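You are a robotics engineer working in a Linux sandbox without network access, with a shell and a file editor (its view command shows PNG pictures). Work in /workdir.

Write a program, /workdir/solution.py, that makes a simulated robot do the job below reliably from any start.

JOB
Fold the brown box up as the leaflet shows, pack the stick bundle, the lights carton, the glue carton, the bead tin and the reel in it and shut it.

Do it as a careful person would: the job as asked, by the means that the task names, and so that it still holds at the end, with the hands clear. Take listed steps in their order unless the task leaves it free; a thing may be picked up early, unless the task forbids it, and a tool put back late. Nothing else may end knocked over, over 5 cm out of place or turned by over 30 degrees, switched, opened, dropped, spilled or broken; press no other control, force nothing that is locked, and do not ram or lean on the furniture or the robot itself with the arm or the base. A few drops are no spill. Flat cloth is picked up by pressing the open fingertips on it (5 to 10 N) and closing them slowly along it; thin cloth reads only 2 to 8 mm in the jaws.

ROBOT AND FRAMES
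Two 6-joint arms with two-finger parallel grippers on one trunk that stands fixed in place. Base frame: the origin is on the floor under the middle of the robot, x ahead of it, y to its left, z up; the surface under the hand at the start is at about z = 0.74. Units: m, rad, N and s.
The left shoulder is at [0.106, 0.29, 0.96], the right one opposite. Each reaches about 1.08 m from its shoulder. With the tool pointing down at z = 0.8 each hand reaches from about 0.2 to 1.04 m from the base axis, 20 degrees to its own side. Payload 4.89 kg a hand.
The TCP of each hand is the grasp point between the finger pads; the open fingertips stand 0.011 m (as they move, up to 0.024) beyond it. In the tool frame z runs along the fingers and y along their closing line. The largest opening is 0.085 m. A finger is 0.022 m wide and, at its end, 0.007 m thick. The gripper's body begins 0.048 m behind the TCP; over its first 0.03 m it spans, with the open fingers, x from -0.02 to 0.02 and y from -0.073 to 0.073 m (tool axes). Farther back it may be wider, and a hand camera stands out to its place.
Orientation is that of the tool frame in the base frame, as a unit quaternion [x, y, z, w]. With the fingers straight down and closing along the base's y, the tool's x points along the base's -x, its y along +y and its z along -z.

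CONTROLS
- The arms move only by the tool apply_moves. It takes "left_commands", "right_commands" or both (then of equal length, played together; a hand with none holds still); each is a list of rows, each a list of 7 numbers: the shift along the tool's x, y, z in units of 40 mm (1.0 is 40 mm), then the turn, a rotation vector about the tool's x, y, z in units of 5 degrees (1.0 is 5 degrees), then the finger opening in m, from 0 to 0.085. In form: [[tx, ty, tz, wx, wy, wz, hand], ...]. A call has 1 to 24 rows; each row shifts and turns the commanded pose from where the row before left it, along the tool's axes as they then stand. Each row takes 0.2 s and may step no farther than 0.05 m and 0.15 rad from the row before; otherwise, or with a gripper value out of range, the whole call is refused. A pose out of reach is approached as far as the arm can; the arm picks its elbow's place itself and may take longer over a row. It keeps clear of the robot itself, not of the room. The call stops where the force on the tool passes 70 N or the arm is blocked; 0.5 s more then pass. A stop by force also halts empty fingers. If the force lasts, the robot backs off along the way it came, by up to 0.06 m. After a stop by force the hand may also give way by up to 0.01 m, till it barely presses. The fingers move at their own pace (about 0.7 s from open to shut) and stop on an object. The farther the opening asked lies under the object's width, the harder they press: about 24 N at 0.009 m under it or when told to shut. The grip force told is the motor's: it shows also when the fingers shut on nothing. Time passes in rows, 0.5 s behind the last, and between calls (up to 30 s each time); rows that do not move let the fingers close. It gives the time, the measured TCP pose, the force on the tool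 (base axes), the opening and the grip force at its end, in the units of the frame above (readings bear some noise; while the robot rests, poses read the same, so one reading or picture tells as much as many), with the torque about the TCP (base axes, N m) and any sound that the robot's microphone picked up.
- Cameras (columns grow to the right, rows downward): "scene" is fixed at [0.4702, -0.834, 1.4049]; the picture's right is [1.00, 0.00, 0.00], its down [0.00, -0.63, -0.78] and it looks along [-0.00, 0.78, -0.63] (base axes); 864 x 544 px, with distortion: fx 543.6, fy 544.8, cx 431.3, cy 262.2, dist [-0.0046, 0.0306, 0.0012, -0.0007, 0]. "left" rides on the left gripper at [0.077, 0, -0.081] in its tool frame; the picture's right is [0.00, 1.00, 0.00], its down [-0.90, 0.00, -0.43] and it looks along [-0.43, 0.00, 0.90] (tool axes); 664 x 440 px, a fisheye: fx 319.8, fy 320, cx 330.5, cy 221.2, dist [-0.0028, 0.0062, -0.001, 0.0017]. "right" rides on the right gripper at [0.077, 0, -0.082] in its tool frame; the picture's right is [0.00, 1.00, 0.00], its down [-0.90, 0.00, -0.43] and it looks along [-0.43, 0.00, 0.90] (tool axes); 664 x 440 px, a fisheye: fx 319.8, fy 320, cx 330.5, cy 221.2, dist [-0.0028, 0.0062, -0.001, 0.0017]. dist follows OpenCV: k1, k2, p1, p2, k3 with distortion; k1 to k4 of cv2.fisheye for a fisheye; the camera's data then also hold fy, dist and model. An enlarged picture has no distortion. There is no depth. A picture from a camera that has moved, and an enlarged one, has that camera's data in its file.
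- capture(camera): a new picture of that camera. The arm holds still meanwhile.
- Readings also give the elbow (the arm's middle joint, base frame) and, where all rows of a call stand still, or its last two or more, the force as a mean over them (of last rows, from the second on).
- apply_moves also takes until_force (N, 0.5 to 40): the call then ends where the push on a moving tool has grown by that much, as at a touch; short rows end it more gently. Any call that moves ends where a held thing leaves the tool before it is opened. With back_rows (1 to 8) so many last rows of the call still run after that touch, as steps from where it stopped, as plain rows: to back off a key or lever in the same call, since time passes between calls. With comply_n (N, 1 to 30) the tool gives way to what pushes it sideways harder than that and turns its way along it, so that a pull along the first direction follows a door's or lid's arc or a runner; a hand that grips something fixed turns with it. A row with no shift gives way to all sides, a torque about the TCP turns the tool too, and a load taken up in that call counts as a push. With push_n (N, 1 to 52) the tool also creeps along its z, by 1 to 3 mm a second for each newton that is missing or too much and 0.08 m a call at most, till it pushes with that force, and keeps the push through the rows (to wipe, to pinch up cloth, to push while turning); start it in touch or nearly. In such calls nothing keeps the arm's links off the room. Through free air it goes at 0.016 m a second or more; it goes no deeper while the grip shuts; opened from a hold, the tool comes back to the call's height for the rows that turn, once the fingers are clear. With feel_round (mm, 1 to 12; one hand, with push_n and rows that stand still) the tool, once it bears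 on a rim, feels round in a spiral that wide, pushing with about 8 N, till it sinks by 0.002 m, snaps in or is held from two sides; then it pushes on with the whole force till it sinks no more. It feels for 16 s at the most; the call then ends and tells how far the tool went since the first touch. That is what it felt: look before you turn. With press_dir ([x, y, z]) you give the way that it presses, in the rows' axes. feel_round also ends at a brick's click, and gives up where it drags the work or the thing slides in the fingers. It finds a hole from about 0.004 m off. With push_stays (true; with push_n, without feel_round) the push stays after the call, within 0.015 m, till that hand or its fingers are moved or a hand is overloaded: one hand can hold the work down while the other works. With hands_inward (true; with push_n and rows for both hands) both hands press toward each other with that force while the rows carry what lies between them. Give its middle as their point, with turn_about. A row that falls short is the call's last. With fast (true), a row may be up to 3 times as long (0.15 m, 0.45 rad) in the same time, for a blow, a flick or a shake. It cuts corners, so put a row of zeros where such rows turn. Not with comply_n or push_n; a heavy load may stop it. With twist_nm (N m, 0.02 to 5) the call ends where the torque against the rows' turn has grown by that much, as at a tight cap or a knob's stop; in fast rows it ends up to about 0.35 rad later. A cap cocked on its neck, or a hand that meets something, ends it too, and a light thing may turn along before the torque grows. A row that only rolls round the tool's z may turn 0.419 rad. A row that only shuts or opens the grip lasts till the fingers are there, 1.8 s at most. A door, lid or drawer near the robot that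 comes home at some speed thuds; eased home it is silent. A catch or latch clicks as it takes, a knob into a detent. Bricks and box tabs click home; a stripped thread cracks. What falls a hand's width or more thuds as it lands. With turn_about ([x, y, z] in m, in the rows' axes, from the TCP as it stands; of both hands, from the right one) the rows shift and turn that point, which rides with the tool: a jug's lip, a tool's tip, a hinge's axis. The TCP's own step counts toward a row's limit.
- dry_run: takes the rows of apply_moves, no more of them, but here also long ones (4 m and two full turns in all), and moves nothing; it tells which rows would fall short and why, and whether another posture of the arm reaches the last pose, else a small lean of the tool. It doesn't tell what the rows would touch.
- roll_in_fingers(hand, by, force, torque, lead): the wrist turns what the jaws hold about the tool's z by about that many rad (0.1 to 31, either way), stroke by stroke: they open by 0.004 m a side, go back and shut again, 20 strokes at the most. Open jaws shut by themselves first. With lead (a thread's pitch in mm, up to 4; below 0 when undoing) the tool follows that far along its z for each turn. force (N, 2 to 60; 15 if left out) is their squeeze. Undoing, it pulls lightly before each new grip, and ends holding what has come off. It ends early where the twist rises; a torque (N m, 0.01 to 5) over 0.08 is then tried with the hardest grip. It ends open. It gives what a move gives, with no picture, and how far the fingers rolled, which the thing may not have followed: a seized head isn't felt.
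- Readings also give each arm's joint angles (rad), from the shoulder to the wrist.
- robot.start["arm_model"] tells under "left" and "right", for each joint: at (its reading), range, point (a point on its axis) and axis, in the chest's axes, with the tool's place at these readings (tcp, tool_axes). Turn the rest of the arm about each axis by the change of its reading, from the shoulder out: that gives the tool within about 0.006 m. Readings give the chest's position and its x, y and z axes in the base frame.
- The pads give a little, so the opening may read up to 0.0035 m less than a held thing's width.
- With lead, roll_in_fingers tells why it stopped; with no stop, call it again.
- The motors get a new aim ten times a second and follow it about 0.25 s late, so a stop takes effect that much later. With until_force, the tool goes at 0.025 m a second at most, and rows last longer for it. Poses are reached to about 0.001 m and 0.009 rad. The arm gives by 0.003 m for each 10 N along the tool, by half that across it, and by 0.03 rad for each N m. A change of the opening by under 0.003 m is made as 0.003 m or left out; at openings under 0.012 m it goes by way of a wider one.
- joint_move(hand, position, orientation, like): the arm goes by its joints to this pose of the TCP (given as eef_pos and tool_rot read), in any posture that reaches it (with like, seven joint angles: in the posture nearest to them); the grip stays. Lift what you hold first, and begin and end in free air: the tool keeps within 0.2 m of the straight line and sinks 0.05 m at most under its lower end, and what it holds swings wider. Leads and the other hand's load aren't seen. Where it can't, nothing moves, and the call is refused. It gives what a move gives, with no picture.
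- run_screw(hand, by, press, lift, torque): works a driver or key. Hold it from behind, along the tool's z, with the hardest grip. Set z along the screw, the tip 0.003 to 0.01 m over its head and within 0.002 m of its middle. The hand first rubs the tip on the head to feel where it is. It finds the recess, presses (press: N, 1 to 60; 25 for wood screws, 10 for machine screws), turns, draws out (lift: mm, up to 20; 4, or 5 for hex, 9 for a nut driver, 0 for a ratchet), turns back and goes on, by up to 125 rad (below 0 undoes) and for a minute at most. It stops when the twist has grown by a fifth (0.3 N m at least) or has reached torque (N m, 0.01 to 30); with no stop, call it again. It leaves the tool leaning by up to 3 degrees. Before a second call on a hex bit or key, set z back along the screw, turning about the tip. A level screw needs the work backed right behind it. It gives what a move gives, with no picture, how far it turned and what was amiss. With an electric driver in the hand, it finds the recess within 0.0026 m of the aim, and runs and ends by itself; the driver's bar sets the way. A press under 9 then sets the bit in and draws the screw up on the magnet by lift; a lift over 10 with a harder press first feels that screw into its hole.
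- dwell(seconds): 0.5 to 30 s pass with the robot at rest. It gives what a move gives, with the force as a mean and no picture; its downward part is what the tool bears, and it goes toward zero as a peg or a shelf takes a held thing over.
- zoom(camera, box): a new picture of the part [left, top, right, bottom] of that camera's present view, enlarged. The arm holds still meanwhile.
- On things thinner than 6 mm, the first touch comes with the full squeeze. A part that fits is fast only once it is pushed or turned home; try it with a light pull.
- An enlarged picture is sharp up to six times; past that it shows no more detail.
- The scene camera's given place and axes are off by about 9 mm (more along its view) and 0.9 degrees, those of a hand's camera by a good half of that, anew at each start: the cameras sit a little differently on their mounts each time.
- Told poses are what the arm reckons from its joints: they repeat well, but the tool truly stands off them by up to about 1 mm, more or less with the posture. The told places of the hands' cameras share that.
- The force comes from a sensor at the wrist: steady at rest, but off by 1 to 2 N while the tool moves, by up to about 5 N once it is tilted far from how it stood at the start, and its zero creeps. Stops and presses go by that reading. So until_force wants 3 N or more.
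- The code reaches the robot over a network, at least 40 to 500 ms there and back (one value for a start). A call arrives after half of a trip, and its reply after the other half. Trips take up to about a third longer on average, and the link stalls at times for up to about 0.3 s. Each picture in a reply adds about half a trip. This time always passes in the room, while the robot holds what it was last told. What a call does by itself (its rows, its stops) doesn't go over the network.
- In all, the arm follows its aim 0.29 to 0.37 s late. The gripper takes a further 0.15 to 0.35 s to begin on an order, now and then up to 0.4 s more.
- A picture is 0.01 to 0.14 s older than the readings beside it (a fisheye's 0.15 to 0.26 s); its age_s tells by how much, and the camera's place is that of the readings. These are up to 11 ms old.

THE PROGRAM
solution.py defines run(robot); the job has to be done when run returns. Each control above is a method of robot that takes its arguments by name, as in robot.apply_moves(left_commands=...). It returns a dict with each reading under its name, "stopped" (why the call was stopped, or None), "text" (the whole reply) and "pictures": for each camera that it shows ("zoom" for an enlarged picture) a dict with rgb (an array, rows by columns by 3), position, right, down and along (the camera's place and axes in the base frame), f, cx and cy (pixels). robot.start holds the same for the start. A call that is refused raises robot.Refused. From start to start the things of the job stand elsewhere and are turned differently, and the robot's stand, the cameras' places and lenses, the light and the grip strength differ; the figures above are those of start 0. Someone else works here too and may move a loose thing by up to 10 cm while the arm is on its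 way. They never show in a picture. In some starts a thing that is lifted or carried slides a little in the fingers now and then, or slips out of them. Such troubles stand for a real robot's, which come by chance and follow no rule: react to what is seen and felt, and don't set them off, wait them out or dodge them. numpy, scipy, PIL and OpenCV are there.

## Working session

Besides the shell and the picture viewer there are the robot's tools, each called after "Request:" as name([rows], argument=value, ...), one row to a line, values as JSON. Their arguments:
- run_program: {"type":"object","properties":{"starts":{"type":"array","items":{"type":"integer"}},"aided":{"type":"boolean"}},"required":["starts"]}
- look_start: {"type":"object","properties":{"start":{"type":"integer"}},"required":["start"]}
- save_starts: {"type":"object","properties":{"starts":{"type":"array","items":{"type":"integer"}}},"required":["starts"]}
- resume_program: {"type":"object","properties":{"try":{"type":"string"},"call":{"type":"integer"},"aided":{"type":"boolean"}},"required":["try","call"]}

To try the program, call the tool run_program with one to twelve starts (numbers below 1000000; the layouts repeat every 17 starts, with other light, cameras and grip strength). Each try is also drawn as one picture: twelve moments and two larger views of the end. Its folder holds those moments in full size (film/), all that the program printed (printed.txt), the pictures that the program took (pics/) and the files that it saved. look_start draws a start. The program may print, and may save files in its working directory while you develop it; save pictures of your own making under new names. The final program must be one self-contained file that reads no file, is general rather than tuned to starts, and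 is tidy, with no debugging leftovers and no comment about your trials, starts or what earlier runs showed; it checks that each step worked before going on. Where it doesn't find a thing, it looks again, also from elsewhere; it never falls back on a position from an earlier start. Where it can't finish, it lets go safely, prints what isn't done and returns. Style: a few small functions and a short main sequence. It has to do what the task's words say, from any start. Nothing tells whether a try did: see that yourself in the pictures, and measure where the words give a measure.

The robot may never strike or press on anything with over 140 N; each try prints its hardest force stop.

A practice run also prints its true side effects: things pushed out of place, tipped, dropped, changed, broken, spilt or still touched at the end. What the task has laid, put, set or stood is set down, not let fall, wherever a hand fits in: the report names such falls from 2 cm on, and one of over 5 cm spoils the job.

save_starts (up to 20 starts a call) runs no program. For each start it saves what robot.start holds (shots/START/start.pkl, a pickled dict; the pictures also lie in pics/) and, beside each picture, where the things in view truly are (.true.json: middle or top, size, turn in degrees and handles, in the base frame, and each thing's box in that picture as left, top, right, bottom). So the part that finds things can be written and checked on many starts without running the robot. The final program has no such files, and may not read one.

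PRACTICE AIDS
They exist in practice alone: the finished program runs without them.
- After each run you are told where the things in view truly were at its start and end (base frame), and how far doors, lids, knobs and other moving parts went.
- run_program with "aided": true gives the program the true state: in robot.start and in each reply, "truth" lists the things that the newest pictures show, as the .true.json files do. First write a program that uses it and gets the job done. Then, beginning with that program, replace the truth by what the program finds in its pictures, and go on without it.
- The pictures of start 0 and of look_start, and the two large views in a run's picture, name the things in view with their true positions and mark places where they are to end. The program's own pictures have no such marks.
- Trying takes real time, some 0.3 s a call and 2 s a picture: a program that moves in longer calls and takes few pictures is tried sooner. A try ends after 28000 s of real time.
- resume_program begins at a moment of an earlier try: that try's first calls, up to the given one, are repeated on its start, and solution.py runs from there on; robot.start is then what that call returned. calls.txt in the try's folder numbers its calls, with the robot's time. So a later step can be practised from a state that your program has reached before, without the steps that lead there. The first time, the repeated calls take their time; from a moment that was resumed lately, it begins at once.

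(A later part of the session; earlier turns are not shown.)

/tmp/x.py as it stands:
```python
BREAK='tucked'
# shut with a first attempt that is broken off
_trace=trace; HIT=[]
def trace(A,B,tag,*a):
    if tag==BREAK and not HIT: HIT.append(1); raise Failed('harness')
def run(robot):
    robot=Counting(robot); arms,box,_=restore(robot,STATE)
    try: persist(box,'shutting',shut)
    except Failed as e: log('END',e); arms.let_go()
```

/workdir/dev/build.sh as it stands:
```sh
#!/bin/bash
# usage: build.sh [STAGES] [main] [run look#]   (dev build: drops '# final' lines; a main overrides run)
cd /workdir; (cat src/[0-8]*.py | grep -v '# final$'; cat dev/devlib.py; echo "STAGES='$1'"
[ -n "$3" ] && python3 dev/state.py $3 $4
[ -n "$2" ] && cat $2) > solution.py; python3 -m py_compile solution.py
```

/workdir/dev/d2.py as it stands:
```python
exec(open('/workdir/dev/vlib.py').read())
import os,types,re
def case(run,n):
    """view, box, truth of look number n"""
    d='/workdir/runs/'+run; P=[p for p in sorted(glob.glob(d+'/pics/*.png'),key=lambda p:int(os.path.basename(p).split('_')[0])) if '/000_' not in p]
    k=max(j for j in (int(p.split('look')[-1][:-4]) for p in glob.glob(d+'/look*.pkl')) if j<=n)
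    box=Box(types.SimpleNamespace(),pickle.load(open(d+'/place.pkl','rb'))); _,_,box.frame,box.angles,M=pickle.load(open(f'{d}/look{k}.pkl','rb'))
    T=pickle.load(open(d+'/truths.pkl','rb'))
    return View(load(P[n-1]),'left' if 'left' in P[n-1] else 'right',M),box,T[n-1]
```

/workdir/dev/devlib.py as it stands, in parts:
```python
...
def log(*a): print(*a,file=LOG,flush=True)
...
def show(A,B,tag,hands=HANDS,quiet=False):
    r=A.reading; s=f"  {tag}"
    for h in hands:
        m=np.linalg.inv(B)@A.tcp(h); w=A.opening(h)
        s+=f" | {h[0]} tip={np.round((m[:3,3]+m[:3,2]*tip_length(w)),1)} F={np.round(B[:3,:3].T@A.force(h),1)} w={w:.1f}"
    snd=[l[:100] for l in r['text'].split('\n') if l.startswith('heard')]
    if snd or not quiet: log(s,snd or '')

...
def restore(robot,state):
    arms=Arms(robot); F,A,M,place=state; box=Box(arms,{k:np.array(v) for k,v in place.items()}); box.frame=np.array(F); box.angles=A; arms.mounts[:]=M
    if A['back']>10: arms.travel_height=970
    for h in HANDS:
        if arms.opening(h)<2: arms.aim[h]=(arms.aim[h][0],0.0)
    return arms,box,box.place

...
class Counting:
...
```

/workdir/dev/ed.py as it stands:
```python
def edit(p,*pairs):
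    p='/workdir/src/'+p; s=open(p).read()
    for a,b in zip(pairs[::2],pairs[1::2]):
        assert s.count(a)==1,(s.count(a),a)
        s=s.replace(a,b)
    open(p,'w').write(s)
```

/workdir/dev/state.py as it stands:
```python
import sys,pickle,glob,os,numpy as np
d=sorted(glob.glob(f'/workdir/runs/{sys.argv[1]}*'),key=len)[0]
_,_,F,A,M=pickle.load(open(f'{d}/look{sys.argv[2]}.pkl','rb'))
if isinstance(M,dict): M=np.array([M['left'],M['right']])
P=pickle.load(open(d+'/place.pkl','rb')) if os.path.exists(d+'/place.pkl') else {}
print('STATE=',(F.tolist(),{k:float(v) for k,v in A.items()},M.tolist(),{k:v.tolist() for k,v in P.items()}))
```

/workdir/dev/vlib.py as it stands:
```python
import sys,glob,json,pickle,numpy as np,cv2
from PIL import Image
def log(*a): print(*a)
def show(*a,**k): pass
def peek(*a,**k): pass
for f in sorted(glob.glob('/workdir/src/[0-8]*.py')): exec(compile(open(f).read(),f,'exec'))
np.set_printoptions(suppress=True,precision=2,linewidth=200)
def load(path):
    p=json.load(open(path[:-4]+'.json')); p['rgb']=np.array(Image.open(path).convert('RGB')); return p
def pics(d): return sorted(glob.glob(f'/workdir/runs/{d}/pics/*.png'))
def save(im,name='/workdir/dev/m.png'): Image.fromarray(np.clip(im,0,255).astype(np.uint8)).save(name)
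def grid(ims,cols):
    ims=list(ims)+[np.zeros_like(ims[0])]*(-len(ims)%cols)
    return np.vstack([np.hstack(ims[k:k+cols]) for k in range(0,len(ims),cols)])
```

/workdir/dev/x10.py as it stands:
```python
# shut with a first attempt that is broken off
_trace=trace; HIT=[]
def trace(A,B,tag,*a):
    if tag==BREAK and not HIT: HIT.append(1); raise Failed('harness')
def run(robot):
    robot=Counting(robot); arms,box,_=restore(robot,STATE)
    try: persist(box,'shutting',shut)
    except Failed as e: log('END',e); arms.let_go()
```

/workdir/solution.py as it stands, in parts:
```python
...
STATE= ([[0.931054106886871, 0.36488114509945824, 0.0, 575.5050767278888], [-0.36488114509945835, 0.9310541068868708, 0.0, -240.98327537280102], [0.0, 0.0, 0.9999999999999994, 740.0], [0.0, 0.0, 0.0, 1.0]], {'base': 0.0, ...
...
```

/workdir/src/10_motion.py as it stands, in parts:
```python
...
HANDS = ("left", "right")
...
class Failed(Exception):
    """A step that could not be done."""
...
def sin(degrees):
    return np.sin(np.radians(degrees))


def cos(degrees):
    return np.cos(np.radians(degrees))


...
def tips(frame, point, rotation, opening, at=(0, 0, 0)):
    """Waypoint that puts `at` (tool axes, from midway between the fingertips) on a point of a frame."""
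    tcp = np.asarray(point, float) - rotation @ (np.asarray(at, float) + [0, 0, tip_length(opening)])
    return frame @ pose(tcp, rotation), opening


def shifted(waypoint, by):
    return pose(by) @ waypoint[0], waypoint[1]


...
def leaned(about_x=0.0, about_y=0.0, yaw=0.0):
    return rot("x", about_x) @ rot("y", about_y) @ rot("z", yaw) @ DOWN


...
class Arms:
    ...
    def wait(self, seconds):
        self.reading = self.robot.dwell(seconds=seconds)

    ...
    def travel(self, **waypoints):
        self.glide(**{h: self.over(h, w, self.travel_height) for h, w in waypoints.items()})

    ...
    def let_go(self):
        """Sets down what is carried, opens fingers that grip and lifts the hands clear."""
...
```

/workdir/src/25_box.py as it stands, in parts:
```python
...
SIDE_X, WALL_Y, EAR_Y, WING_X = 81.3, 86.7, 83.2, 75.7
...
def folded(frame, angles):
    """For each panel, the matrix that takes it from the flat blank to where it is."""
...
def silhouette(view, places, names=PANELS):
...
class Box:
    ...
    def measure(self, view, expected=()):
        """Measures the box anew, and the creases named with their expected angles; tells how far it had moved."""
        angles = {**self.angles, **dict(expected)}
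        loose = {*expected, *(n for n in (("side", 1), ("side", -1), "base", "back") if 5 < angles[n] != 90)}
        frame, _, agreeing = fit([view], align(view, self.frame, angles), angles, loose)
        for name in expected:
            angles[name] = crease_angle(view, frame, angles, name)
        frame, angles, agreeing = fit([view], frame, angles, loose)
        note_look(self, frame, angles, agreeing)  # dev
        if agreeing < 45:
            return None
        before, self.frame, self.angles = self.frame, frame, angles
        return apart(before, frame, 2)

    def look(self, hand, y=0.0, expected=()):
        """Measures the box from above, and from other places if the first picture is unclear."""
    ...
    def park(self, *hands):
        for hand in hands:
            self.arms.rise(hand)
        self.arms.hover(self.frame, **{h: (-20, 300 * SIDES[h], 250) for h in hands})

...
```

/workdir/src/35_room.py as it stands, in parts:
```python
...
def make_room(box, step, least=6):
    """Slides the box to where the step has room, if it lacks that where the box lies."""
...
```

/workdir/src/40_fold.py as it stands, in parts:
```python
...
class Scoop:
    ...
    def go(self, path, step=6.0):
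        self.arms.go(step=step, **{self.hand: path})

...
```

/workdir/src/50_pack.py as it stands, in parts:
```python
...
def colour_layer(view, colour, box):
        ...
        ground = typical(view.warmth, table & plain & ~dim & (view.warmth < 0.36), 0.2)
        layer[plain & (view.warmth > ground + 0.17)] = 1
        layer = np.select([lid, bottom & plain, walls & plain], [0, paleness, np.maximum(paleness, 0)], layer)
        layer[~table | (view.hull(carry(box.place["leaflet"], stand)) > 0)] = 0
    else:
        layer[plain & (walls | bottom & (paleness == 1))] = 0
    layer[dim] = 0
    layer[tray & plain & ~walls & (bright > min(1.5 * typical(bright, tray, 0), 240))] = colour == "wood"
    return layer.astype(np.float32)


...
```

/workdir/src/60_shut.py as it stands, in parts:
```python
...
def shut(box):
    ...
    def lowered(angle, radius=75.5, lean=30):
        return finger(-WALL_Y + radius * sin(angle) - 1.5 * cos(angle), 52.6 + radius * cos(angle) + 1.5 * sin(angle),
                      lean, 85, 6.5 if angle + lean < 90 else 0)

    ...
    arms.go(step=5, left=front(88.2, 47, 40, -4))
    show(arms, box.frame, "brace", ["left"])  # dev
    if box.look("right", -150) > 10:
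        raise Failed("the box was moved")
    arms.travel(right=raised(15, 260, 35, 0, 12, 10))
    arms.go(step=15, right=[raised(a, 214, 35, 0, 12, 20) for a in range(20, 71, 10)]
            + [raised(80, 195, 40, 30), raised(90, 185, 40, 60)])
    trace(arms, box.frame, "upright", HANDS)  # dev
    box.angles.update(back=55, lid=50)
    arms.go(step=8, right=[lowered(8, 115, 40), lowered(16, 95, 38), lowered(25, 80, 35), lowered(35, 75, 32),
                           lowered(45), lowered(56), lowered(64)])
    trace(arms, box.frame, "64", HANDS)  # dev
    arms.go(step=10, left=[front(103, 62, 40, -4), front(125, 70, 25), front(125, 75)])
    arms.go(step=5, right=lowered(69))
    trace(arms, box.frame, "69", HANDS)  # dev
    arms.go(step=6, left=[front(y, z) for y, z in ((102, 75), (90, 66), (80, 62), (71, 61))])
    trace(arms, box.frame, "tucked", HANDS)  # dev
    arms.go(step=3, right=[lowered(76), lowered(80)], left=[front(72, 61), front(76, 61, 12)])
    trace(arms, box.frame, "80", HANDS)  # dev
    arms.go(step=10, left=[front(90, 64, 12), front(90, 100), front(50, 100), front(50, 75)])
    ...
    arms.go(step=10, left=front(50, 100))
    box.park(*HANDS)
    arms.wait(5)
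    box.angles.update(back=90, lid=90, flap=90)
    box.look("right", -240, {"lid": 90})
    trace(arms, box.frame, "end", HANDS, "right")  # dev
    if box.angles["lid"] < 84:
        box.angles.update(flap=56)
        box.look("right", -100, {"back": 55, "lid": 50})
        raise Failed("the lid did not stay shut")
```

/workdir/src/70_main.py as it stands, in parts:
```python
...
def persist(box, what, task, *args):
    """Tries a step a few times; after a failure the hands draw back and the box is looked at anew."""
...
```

View /workdir/runs/071_start213/film.png

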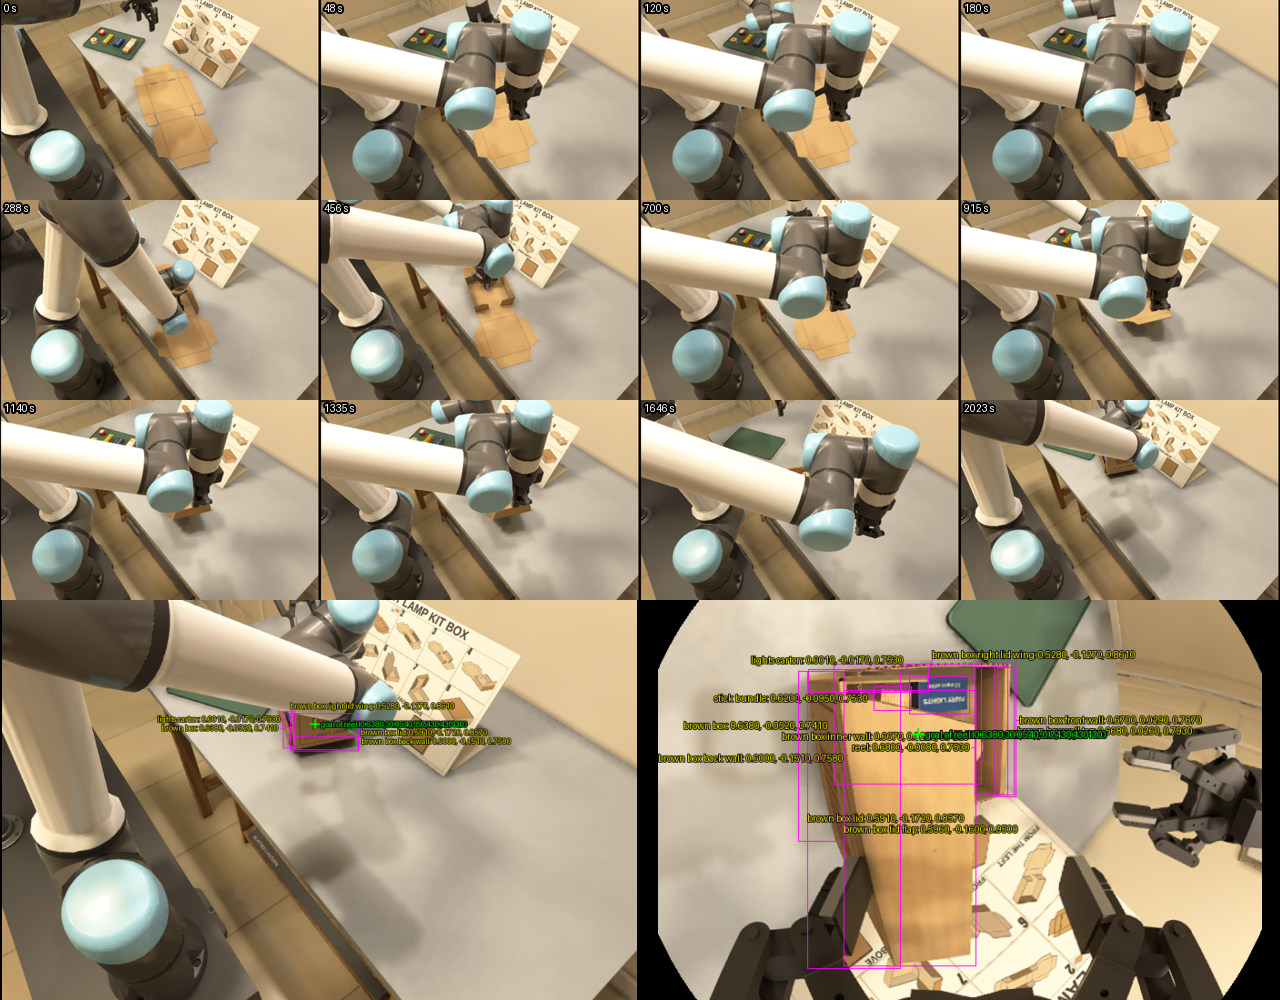

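```bash
cd /workdir; python3 - <<'E'
exec(open('/workdir/dev/ed.py').read())
edit('60_shut.py','''    box.angles.update(back=55, lid=50)
    arms.go(step=8, right=[lowered(8, 115, 40), lowered(16, 95, 38), lowered(25, 80, 35), lowered(35, 75, 32),
                           lowered(45), lowered(56), lowered(64)])
''','''    if box.angles["lid"] < 15:
        path = [(8, 115, 40), (16, 95, 38), (25, 80, 35), (35, 75, 32), (45,), (56,), (64,)]
    else:  # a lid that was bent before leaves the back wall leaning, so the other finger reaches in lower
        path = [(0, 100, 42), (5, 60, 45), (20, 45, 45), (35, 52, 45), (45, 62, 44), (56, 70, 38), (64,)]
    box.angles.update(back=45, lid=40)
    arms.travel_height = 1010
    arms.go(step=8, right=[lowered(*at) for at in path])
''','''{"back": 55, "lid": 50}''','''{"back": 50, "lid": 50}''')
edit('25_box.py','''        loose = {*expected, *(n for n in (("side", 1), ("side", -1), "base", "back") if 5 < angles[n] != 90)}''',
'''        loose = {*expected, *(n for n in (("side", 1), ("side", -1), "base", "back", "lid") if 5 < angles[n] != 90)}''')
E
(echo "BREAK='tucked'"; cat dev/x10.py) > /tmp/x.py; dev/build.sh "" /tmp/x.py 069_start213 99
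```

```text
(no output)
```

Request:
resume_program(try="069_start213", call=566, aided=true)

```text
start 213: the program ran to its end; ended at 1715 s after 55 calls; force stops 0; side effects: kit sticks was dropped, not set down; stick bundle was let fall 7 cm into its place; picture: runs/072_start213/film.png
truly, at the start (base frame, m): brown box middle [0.539, -0.273, 0.741], turned 158.0 degrees; stick bundle middle [0.581, 0.115, 0.754], turned -150.0 degrees; brown box inside top [0.538, -0.274, 0.743], turned 158.0 degrees; lights carton middle [0.546, 0.178, 0.754], turned -150.0 degrees; glue carton middle [0.513, 0.235, 0.753], turned -150.0 degrees; bead tin middle [0.516, 0.314, 0.753], turned -150.0 degrees; reel middle [0.443, 0.272, 0.754], turned -150.0 degrees; brown box inner wall middle [0.601, -0.115, 0.741], turned to -0.0 degrees (shut 90.0, open 0.0); brown box wall top middle [0.591, -0.141, 0.741], turned to -0.0 degrees (shut 90.0, open 0.0); brown box front wall middle [0.58, -0.168, 0.741], turned to -0.0 degrees (shut 90.0, open 0.0); brown box right front ear middle [0.481, -0.129, 0.741], turned to -0.0 degrees (shut 90.0, open 0.0); brown box left front ear middle [0.68, -0.207, 0.741], turned to -0.0 degrees (shut 90.0, open 0.0); brown box right side middle [0.439, -0.233, 0.741], turned to -0.0 degrees (shut 90.0, open 0.0); green picking tray middle [0.532, 0.202, 0.745], turned -150.0 degrees; brown box leaflet middle [0.845, -0.184, 0.873], turned -86.0 degrees; brown box left side middle [0.638, -0.312, 0.741], turned to -0.0 degrees (shut 90.0, open 0.0)
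truly, at the end (base frame, m): brown box middle [0.578, -0.237, 0.741], turned 159.0 degrees; stick bundle middle [0.555, -0.293, 0.753], turned 158.0 degrees; brown box inside top [0.578, -0.239, 0.743], turned 159.0 degrees; lights carton middle [0.538, -0.21, 0.753], turned -111.0 degrees; glue carton middle [0.602, -0.228, 0.752], turned 158.0 degrees; bead tin middle [0.593, -0.26, 0.752], turned 99.0 degrees; reel middle [0.617, -0.194, 0.753], turned 98.0 degrees; brown box wall top middle [0.609, -0.16, 0.792], turned to 92.6 degrees (shut 90.0, open 0.0); brown box front wall middle [0.61, -0.157, 0.767], turned to 89.5 degrees (shut 90.0, open 0.0); brown box right front ear middle [0.56, -0.141, 0.767], turned to 89.6 degrees (shut 90.0, open 0.0); brown box inner wall middle [0.608, -0.163, 0.767], turned to 86.6 degrees (shut 90.0, open 0.0); brown box lid flap middle [0.606, -0.167, 0.767], turned to 85.9 degrees (shut 90.0, open 0.0); green picking tray middle [0.532, 0.202, 0.745], turned -150.0 degrees; brown box back wall middle [0.546, -0.319, 0.767], turned to 87.6 degrees (shut 90.0, open 0.0); brown box leaflet middle [0.845, -0.184, 0.873], turned -86.0 degrees; brown box right back ear middle [0.498, -0.296, 0.767], turned to 89.4 degrees (shut 90.0, open 0.0)
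truly, parts that move: brown box inner wall turns from 90 (shut) to 0 (open) degrees: -0 at the start, -0 to 86.6 on the way, 86.6 at the end; brown box wall top turns from 90 (shut) to 0 (open) degrees: -0 at the start, -0 to 92.8 on the way, 92.6 at the end; brown box front wall turns from 90 (shut) to 0 (open) degrees: -0 at the start, -0 to 90.1 on the way, 89.5 at the end; brown box right front ear turns from 90 (shut) to 0 (open) degrees: -0 at the start, -0 to 90 on the way, 89.6 at the end; brown box left front ear turns from 90 (shut) to 0 (open) degrees: -0 at the start, -0 to -0 on the way, -0 at the end; brown box right side turns from 90 (shut) to 0 (open) degrees: -0 at the start, -0 to 89.5 on the way, 89.5 at the end; brown box left side turns from 90 (shut) to 0 (open) degrees: -0 at the start, -0 to 89.5 on the way, 89.5 at the end; brown box lid flap turns from 90 (shut) to 0 (open) degrees: 56.2 at the start, 56.1 to 98.1 on the way, 85.9 at the end
```

```bash
cd /workdir; cut -c1-130 runs/072_start213/log.txt | grep -v brace | head -24
```

```text
== shutting 1543.4 call 0
  look#1l n=238 576,-241,-21.4 err -0.4,-0.3,0.0 inner:90/86
  look#2r n=279 576,-240,-21.5 err -0.3,1.1,-0.0 inner:90/86
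FAILED harness
== shutting 1591.3 call 16
  look#3r n=284 577,-241,-21.7 err -0.3,-0.5,0.0 inner:90/86
  look#4l n=259 577,-240,-21.5 err -0.4,0.0,0.2 inner:90/86
  look#5r n=249 577,-240,-21.4 err -0.1,0.6,0.3 inner:90/86
  look#6r n=197 579,-237,-21.8 err 1.0,0.6,-0.5 inner:90/87 flap:90/86 e--:85/89
```

```bash
cd /workdir; cat > src/60_shut.py <<'E'


# ---------------------------------------------------------------- shutting

def behind_lid(box, y, z, lean, opening, out=6.5, depth=0.0):
    """Waypoint of the right hand, given by the back of the fingertip that pushes the lid."""
    return tips(box.frame, (0, y, z), leaned(lean), opening, (0, opening / 2 + out, -depth))


def at_front(box, y, z, lean=8, edge=-11):
    """Waypoint of the left hand, given by the edge of its fingertips that faces the box."""
    return tips(box.frame, (0, y, z), leaned(-lean, 0, -90), 40, (edge, 0, 0))


def stand_lid(box):
    """The left hand braces the box while the right one swings the lid upright."""
    def raised(angle, radius, *how):
        y, z = -WALL_Y - radius * cos(angle) - 1.5 * sin(angle), 1.5 + radius * sin(angle) - 1.5 * cos(angle)
        return behind_lid(box, y, z, *how)
    arms = box.arms
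    box.look("left", 60)
    arms.travel(left=at_front(box, 88.2, 75, 40, -4))
    arms.go(step=5, left=at_front(box, 88.2, 47, 40, -4))
    show(arms, box.frame, "brace", ["left"])  # dev
    if box.look("right", -150) > 10:
        raise Failed("the box was moved")
    arms.travel(right=raised(15, 260, 35, 0, 12, 10))
    arms.go(step=15, right=[raised(a, 214, 35, 0, 12, 20) for a in range(20, 71, 10)]
            + [raised(80, 195, 40, 30), raised(90, 185, 40, 60)])
    trace(arms, box.frame, "upright", HANDS)  # dev


def tuck_lid(box):
    """The right hand lowers the lid with one finger and backs the box with the other; the left tucks the flap in."""
    def lowered(angle, radius=75.5, lean=30):
        y, z = -WALL_Y + radius * sin(angle) - 1.5 * cos(angle), 52.6 + radius * cos(angle) + 1.5 * sin(angle)
        return behind_lid(box, y, z, lean, 85, 6.5 if angle + lean < 90 else 0)
    arms, front = box.arms, partial(at_front, box)
    if box.angles["lid"] < 15:
        path = [(8, 115, 40), (16, 95, 38), (25, 80, 35), (35, 75, 32), (45,), (56,), (64,)]
    else:  # a lid that was bent before leaves the back wall leaning, so the other finger reaches in lower
        path = [(0, 100, 42), (5, 60, 45), (20, 45, 45), (35, 52, 45), (45, 62, 44), (56, 70, 38), (64,)]
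    arms.go(step=8, right=[lowered(*at) for at in path])
    trace(arms, box.frame, "64", HANDS)  # dev
    arms.go(step=10, left=[front(103, 62, 40, -4), front(125, 70, 25), front(125, 75)])
    arms.go(step=5, right=lowered(69))
    trace(arms, box.frame, "69", HANDS)  # dev
    arms.go(step=6, left=[front(y, z) for y, z in ((102, 75), (90, 66), (80, 62), (71, 61))])
    trace(arms, box.frame, "tucked", HANDS)  # dev
    arms.go(step=3, right=[lowered(76), lowered(80)], left=[front(72, 61), front(76, 61, 12)])
    trace(arms, box.frame, "80", HANDS)  # dev
    arms.go(step=10, left=[front(90, 64, 12), front(90, 100), front(50, 100), front(50, 75)])
    arms.go(step=4, left=front(50, 52))
    trace(arms, box.frame, "pressed", HANDS)  # dev
    arms.go(step=10, right=[shifted(arms.aim["right"], box.frame[:3, :3] @ by) for by in ((0, -15, 30), (0, -60, 90))])
    arms.wait(10)
    arms.go(step=10, left=front(50, 100))


def shut(box):
    make_room(box, "finish", least=-10)
    box.park("right")
    stand_lid(box)
    frame, box.arms.travel_height = box.frame, 1010
    with suppress(Failed):  # if a move is cut short, the look that follows tells whether the lid is shut
        tuck_lid(box)
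    box.park(*HANDS)
    box.arms.wait(5)
    box.angles.update(back=90, lid=90, flap=90)
    with suppress(Failed):
        box.look("right", -240, {"lid": 90})
        if box.angles["lid"] > 84:
            return
    box.frame = frame
    box.angles.update(back=45, lid=40, flap=56)
    raise Failed("the lid did not stay shut")
E
cat > dev/x10.py <<'E'
# shut with attempts that are broken off
BREAKS=['69','pressed']
def trace(A,B,tag,*a):
    if BREAKS and tag==BREAKS[0]: BREAKS.pop(0); log('BREAK',tag); raise Failed('harness')
def run(robot):
    robot=Counting(robot); arms,box,_=restore(robot,STATE)
    try: persist(box,'shutting',shut)
    except Failed as e: log('END',e); arms.let_go()
E
dev/build.sh "" dev/x10.py 069_start213 99
```

```text
(no output)
```

Request:
resume_program(try="069_start213", call=566, aided=true)

```text
start 213: the program ran to its end; ended at 1611 s after 22 calls; force stops 0; side effects: kit sticks was dropped, not set down; stick bundle was let fall 7 cm into its place; picture: runs/073_start213/film.png
truly, at the start (base frame, m): brown box middle [0.539, -0.273, 0.741], turned 158.0 degrees; stick bundle middle [0.581, 0.115, 0.754], turned -150.0 degrees; brown box inside top [0.538, -0.274, 0.743], turned 158.0 degrees; lights carton middle [0.546, 0.178, 0.754], turned -150.0 degrees; glue carton middle [0.513, 0.235, 0.753], turned -150.0 degrees; bead tin middle [0.516, 0.314, 0.753], turned -150.0 degrees; reel middle [0.443, 0.272, 0.754], turned -150.0 degrees; brown box inner wall middle [0.601, -0.115, 0.741], turned to -0.0 degrees (shut 90.0, open 0.0); brown box wall top middle [0.591, -0.141, 0.741], turned to -0.0 degrees (shut 90.0, open 0.0); brown box front wall middle [0.58, -0.168, 0.741],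 turned to -0.0 degrees (shut 90.0, open 0.0); brown box right front ear middle [0.481, -0.129, 0.741], turned to -0.0 degrees (shut 90.0, open 0.0); brown box left front ear middle [0.68, -0.207, 0.741], turned to -0.0 degrees (shut 90.0, open 0.0); brown box right side middle [0.439, -0.233, 0.741], turned to -0.0 degrees (shut 90.0, open 0.0); green picking tray middle [0.532, 0.202, 0.745], turned -150.0 degrees; brown box leaflet middle [0.845, -0.184, 0.873], turned -86.0 degrees; brown box left side middle [0.638, -0.312, 0.741], turned to -0.0 degrees (shut 90.0, open 0.0)
truly, at the end (base frame, m): brown box middle [0.577, -0.241, 0.741], turned 159.0 degrees; stick bundle middle [0.553, -0.296, 0.753], turned 158.0 degrees; brown box inside top [0.576, -0.242, 0.743], turned 159.0 degrees; lights carton middle [0.536, -0.213, 0.753], turned -111.0 degrees; glue carton middle [0.6, -0.231, 0.752], turned 158.0 degrees; bead tin middle [0.591, -0.263, 0.752], turned 99.0 degrees; reel middle [0.616, -0.197, 0.753], turned 98.0 degrees; brown box lid flap middle [0.535, -0.347, 0.955], turned to 56.0 degrees (shut 90.0, open 0.0); brown box lid middle [0.531, -0.357, 0.861], turned to 37.7 degrees (shut 90.0, open 0.0); brown box right lid wing middle [0.467, -0.312, 0.866], turned to 94.1 degrees (shut 90.0, open 0.0); brown box left lid wing middle [0.608, -0.367, 0.866], turned to 94.4 degrees (shut 90.0, open 0.0); brown box wall top middle [0.607, -0.163, 0.792], turned to 92.7 degrees (shut 90.0, open 0.0); brown box front wall middle [0.608, -0.16, 0.767], turned to 89.5 degrees (shut 90.0, open 0.0); brown box inner wall middle [0.606, -0.166, 0.767], turned to 86.5 degrees (shut 90.0, open 0.0); brown box back wall middle [0.539, -0.337, 0.761], turned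 to 48.6 degrees (shut 90.0, open 0.0); green picking tray middle [0.532, 0.202, 0.745], turned -150.0 degrees
truly, parts that move: brown box inner wall turns from 90 (shut) to 0 (open) degrees: -0 at the start, -0 to 86.5 on the way, 86.5 at the end; brown box wall top turns from 90 (shut) to 0 (open) degrees: -0 at the start, -0 to 92.8 on the way, 92.7 at the end; brown box front wall turns from 90 (shut) to 0 (open) degrees: -0 at the start, -0 to 90.1 on the way, 89.5 at the end; brown box right front ear turns from 90 (shut) to 0 (open) degrees: -0 at the start, -0 to 90.1 on the way, 89.6 at the end; brown box left front ear turns from 90 (shut) to 0 (open) degrees: -0 at the start, -0 to -0 on the way, -0 at the end; brown box right side turns from 90 (shut) to 0 (open) degrees: -0 at the start, -0 to 89.5 on the way, 89.5 at the end; brown box left side turns from 90 (shut) to 0 (open) degrees: -0 at the start, -0 to 89.5 on the way, 89.5 at the end; brown box lid flap turns from 90 (shut) to 0 (open) degrees: 56.2 at the start, 56 to 56.2 on the way, 56 at the end
```

```bash
cd /workdir; cut -c1-130 runs/073_start213/log.txt | grep -v brace | head -24
```

```text
== shutting 1543.4 call 0
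  look#1l n=243 576,-241,-21.4 err -0.4,-0.3,0.0 inner:90/86
  look#2r n=283 576,-240,-21.6 err -0.3,0.9,-0.0 inner:90/86
BREAK 69
  look#3r n=140 577,-240,-21.0 err -0.3,0.5,0.3 flap:90/56 lid:90/38 inner:90/86 back:90/49
```

```bash
cd /workdir; cp runs/069_start213/place.pkl runs/073_start213/;  cp runs/069_start213/place.pkl runs/072_start213/; cp runs/069_start213/place.pkl runs/071_start213/; cat > /tmp/m4.py <<'E'
exec(open('/workdir/dev/d2.py').read())
from itertools import product
from multiprocessing import Pool
def job(d):
    L=open(d+'/log.txt').read()
    if '== shutting' not in L: return
    ns=re.findall(r'look#(\d+)r',L.split('== shutting')[-1])
    if len(ns)<2 and '073' not in d: return
    n=int(ns[-1]); 
    try: V,box,T=case(os.path.basename(d),n)
    except Exception as e: return d,str(e)
    tr=[T.get('brown box '+k,{}).get('now') for k in('back wall','lid')]
    def cover(b,l):
        m=silhouette(V,folded(box.frame,{**box.angles,'back':b,'lid':l,'flap':90 if l>84 else 56}))>0
        return V.tan[m].sum(),m.sum()
    c0,a=cover(90,90); best=max((((cover(b,l)[0]-c0)/a,b,l) for b,l in product((40,50,60,70,80,90),range(0,81,10))))
    return os.path.basename(d),tr,round(c0/a,2),round(best[0],3),best[1:]
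D=[d for g in('052','056','068','069','072','073') for d in sorted(glob.glob(f'/workdir/runs/{g}*'))]
for r in Pool(6).map(job,D):
    if r: print(*r)
E
python3 /tmp/m4.py 2>&1 | sed 's/np.float32//g; s/np.float64//g' | cut -c1-90
```

```text
052_start1 [87.6, None] 0.97 -0.064 (90, 80)
052_start104 [87.6, None] 0.97 -0.072 (90, 80)
052_start3 [87.7, None] 0.97 -0.069 (90, 80)
052_start6 [87.6, None] 0.95 -0.047 (70, 0)
052_start7 [87.7, None] 0.94 -0.065 (90, 80)
052_start8 [87.7, None] 0.94 -0.067 (90, 80)
052_start9 [87.7, None] 0.98 -0.07 (90, 80)
056_start107 [87.6, None] 0.95 -0.071 (90, 80)
056_start113 [87.6, None] 0.96 -0.064 (90, 80)
056_start114 [87.6, None] 0.95 -0.069 (90, 80)
056_start115 [87.7, None] 0.92 -0.068 (90, 80)
056_start116 [87.7, None] 0.96 -0.072 (90, 80)
056_start117 [87.7, None] 0.92 -0.065 (90, 80)
056_start118 [87.6, None] 0.96 -0.07 (90, 80)
056_start119 [87.7, None] 0.97 -0.041 (90, 80)
068_start204 [87.7, None] 0.96 -0.036 (90, 80)
068_start205 [87.7, None] 0.96 -0.067 (90, 80)
068_start207 [87.6, None] 0.95 -0.067 (90, 80)
068_start209 [87.7, None] 0.93 -0.07 (90, 80)
069_start213 [87.6, None] 0.96 -0.066 (90, 80)
069_start214 [87.6, None] 0.97 -0.073 (90, 80)
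069_start215 [87.6, None] 0.98 -0.064 (90, 80)
072_start213 [87.6, None] 0.94 -0.059 (90, 80)
073_start213 [48.6, 37.7] 0.86 0.42 (40, 50)
```

```bash
cd /workdir && cat src/60_shut.py && cat src/70_main.py && cat /tmp/m4.py
```

```text
# ---------------------------------------------------------------- shutting

def behind_lid(box, y, z, lean, opening, out=6.5, depth=0.0):
    """Waypoint of the right hand, given by the back of the fingertip that pushes the lid."""
    return tips(box.frame, (0, y, z), leaned(lean), opening, (0, opening / 2 + out, -depth))


def at_front(box, y, z, lean=8, edge=-11):
    """Waypoint of the left hand, given by the edge of its fingertips that faces the box."""
    return tips(box.frame, (0, y, z), leaned(-lean, 0, -90), 40, (edge, 0, 0))


def stand_lid(box):
    """The left hand braces the box while the right one swings the lid upright."""
    def raised(angle, radius, *how):
        y, z = -WALL_Y - radius * cos(angle) - 1.5 * sin(angle), 1.5 + radius * sin(angle) - 1.5 * cos(angle)
        return behind_lid(box, y, z, *how)
    arms = box.arms
    box.look("left", 60)
    arms.travel(left=at_front(box, 88.2, 75, 40, -4))
    arms.go(step=5, left=at_front(box, 88.2, 47, 40, -4))
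    show(arms, box.frame, "brace", ["left"])  # dev
    if box.look("right", -150) > 10:
        raise Failed("the box was moved")
    arms.travel(right=raised(15, 260, 35, 0, 12, 10))
    arms.go(step=15, right=[raised(a, 214, 35, 0, 12, 20) for a in range(20, 71, 10)]
            + [raised(80, 195, 40, 30), raised(90, 185, 40, 60)])
    trace(arms, box.frame, "upright", HANDS)  # dev


def tuck_lid(box):
    """The right hand lowers the lid with one finger and backs the box with the other; the left tucks the flap in."""
    def lowered(angle, radius=75.5, lean=30):
        y, z = -WALL_Y + radius * sin(angle) - 1.5 * cos(angle), 52.6 + radius * cos(angle) + 1.5 * sin(angle)
        return behind_lid(box, y, z, lean, 85, 6.5 if angle + lean < 90 else 0)
    arms, front = box.arms, partial(at_front, box)
    if box.angles["lid"] < 15:
        path = [(8, 115, 40), (16, 95, 38), (25, 80, 35), (35, 75, 32), (45,), (56,), (64,)]
    else:  # a lid that was bent before leaves the back wall leaning, so the other finger reaches in lower
        path = [(0, 100, 42), (5, 60, 45), (20, 45, 45), (35, 52, 45), (45, 62, 44), (56, 70, 38), (64,)]
    arms.go(step=8, right=[lowered(*at) for at in path])
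    trace(arms, box.frame, "64", HANDS)  # dev
    arms.go(step=10, left=[front(103, 62, 40, -4), front(125, 70, 25), front(125, 75)])
    arms.go(step=5, right=lowered(69))
    trace(arms, box.frame, "69", HANDS)  # dev
    arms.go(step=6, left=[front(y, z) for y, z in ((102, 75), (90, 66), (80, 62), (71, 61))])
    trace(arms, box.frame, "tucked", HANDS)  # dev
    arms.go(step=3, right=[lowered(76), lowered(80)], left=[front(72, 61), front(76, 61, 12)])
    trace(arms, box.frame, "80", HANDS)  # dev
    arms.go(step=10, left=[front(90, 64, 12), front(90, 100), front(50, 100), front(50, 75)])
    arms.go(step=4, left=front(50, 52))
    trace(arms, box.frame, "pressed", HANDS)  # dev
    arms.go(step=10, right=[shifted(arms.aim["right"], box.frame[:3, :3] @ by) for by in ((0, -15, 30), (0, -60, 90))])
    arms.wait(10)
    arms.go(step=10, left=front(50, 100))


def shut(box):
    make_room(box, "finish", least=-10)
    box.park("right")
    stand_lid(box)
    frame, box.arms.travel_height = box.frame, 1010
    with suppress(Failed):  # if a move is cut short, the look that follows tells whether the lid is shut
        tuck_lid(box)
    box.park(*HANDS)
    box.arms.wait(5)
    box.angles.update(back=90, lid=90, flap=90)
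    with suppress(Failed):
        box.look("right", -240, {"lid": 90})
        if box.angles["lid"] > 84:
            return
    box.frame = frame
    box.angles.update(back=45, lid=40, flap=56)
    raise Failed("the lid did not stay shut")


# ---------------------------------------------------------------- the job

def persist(box, what, task, *args):
    """Tries a step a few times; after a failure the hands draw back and the box is looked at anew."""
    box.arms.reserve = 0.0
    for attempt in range(7):
        try:
            log("==", what, box.arms.reading["time_s"], "call", CALLS[0])  # dev
            if attempt:
                box.arms.let_go()
                box.park(*HANDS)
                box.look("right")
                box.park("right")
            return task(box, *args)
        except Failed as failure:
            why = failure
            log("FAILED", why)  # dev
            box.arms.reserve += 20 * isinstance(failure, OutOfReach)
    raise Failed(f"{what}, and all that follows ({why})")


def get_ready(box):
    box.park(*HANDS)
    box.look("right")
    make_room(box, ("side", 1))
    box.park("right")
    box.calibrate()


def fold_pack_and_shut(arms):
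    box, things = Box(arms, survey(arms)), []
    pickle.dump(box.place, open("place.pkl", "wb"))  # dev
    listed = [Thing(name, box, things) for name in THINGS]
    things += sorted(listed, key=lambda thing: thing.colour == "wood")
    persist(box, "measuring the box", get_ready)
    for step in list(STEPS)[:-1]:
        persist(box, f"folding {step}", fold, step)
    persist(box, "making room", make_room, "finish")
    box.park("right")
    for thing in listed:
        persist(box, f"packing the {thing.name}", pack, thing)
    persist(box, "shutting the lid", shut)


def run(robot):
    robot = Counting(robot)  # dev
    arms = Arms(robot)
    try:
        fold_pack_and_shut(arms)
    except (Failed, robot.Refused) as why:
        print("Not done:", why)
        log("END", why)  # dev
        with suppress(Failed, robot.Refused):
            arms.let_go()
    report(arms)  # dev
exec(open('/workdir/dev/d2.py').read())
from itertools import product
from multiprocessing import Pool
def job(d):
    L=open(d+'/log.txt').read()
    if '== shutting' not in L: return
    ns=re.findall(r'look#(\d+)r',L.split('== shutting')[-1])
    if len(ns)<2 and '073' not in d: return
    n=int(ns[-1]); 
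    try: V,box,T=case(os.path.basename(d),n)
    except Exception as e: return d,str(e)
    tr=[T.get('brown box '+k,{}).get('now') for k in('back wall','lid')]
    def cover(b,l):
        m=silhouette(V,folded(box.frame,{**box.angles,'back':b,'lid':l,'flap':90 if l>84 else 56}))>0
        return V.tan[m].sum(),m.sum()
    c0,a=cover(90,90); best=max((((cover(b,l)[0]-c0)/a,b,l) for b,l in product((40,50,60,70,80,90),range(0,81,10))))
    return os.path.basename(d),tr,round(c0/a,2),round(best[0],3),best[1:]
D=[d for g in('052','056','068','069','072','073') for d in sorted(glob.glob(f'/workdir/runs/{g}*'))]
for r in Pool(6).map(job,D):
    if r: print(*r)
```

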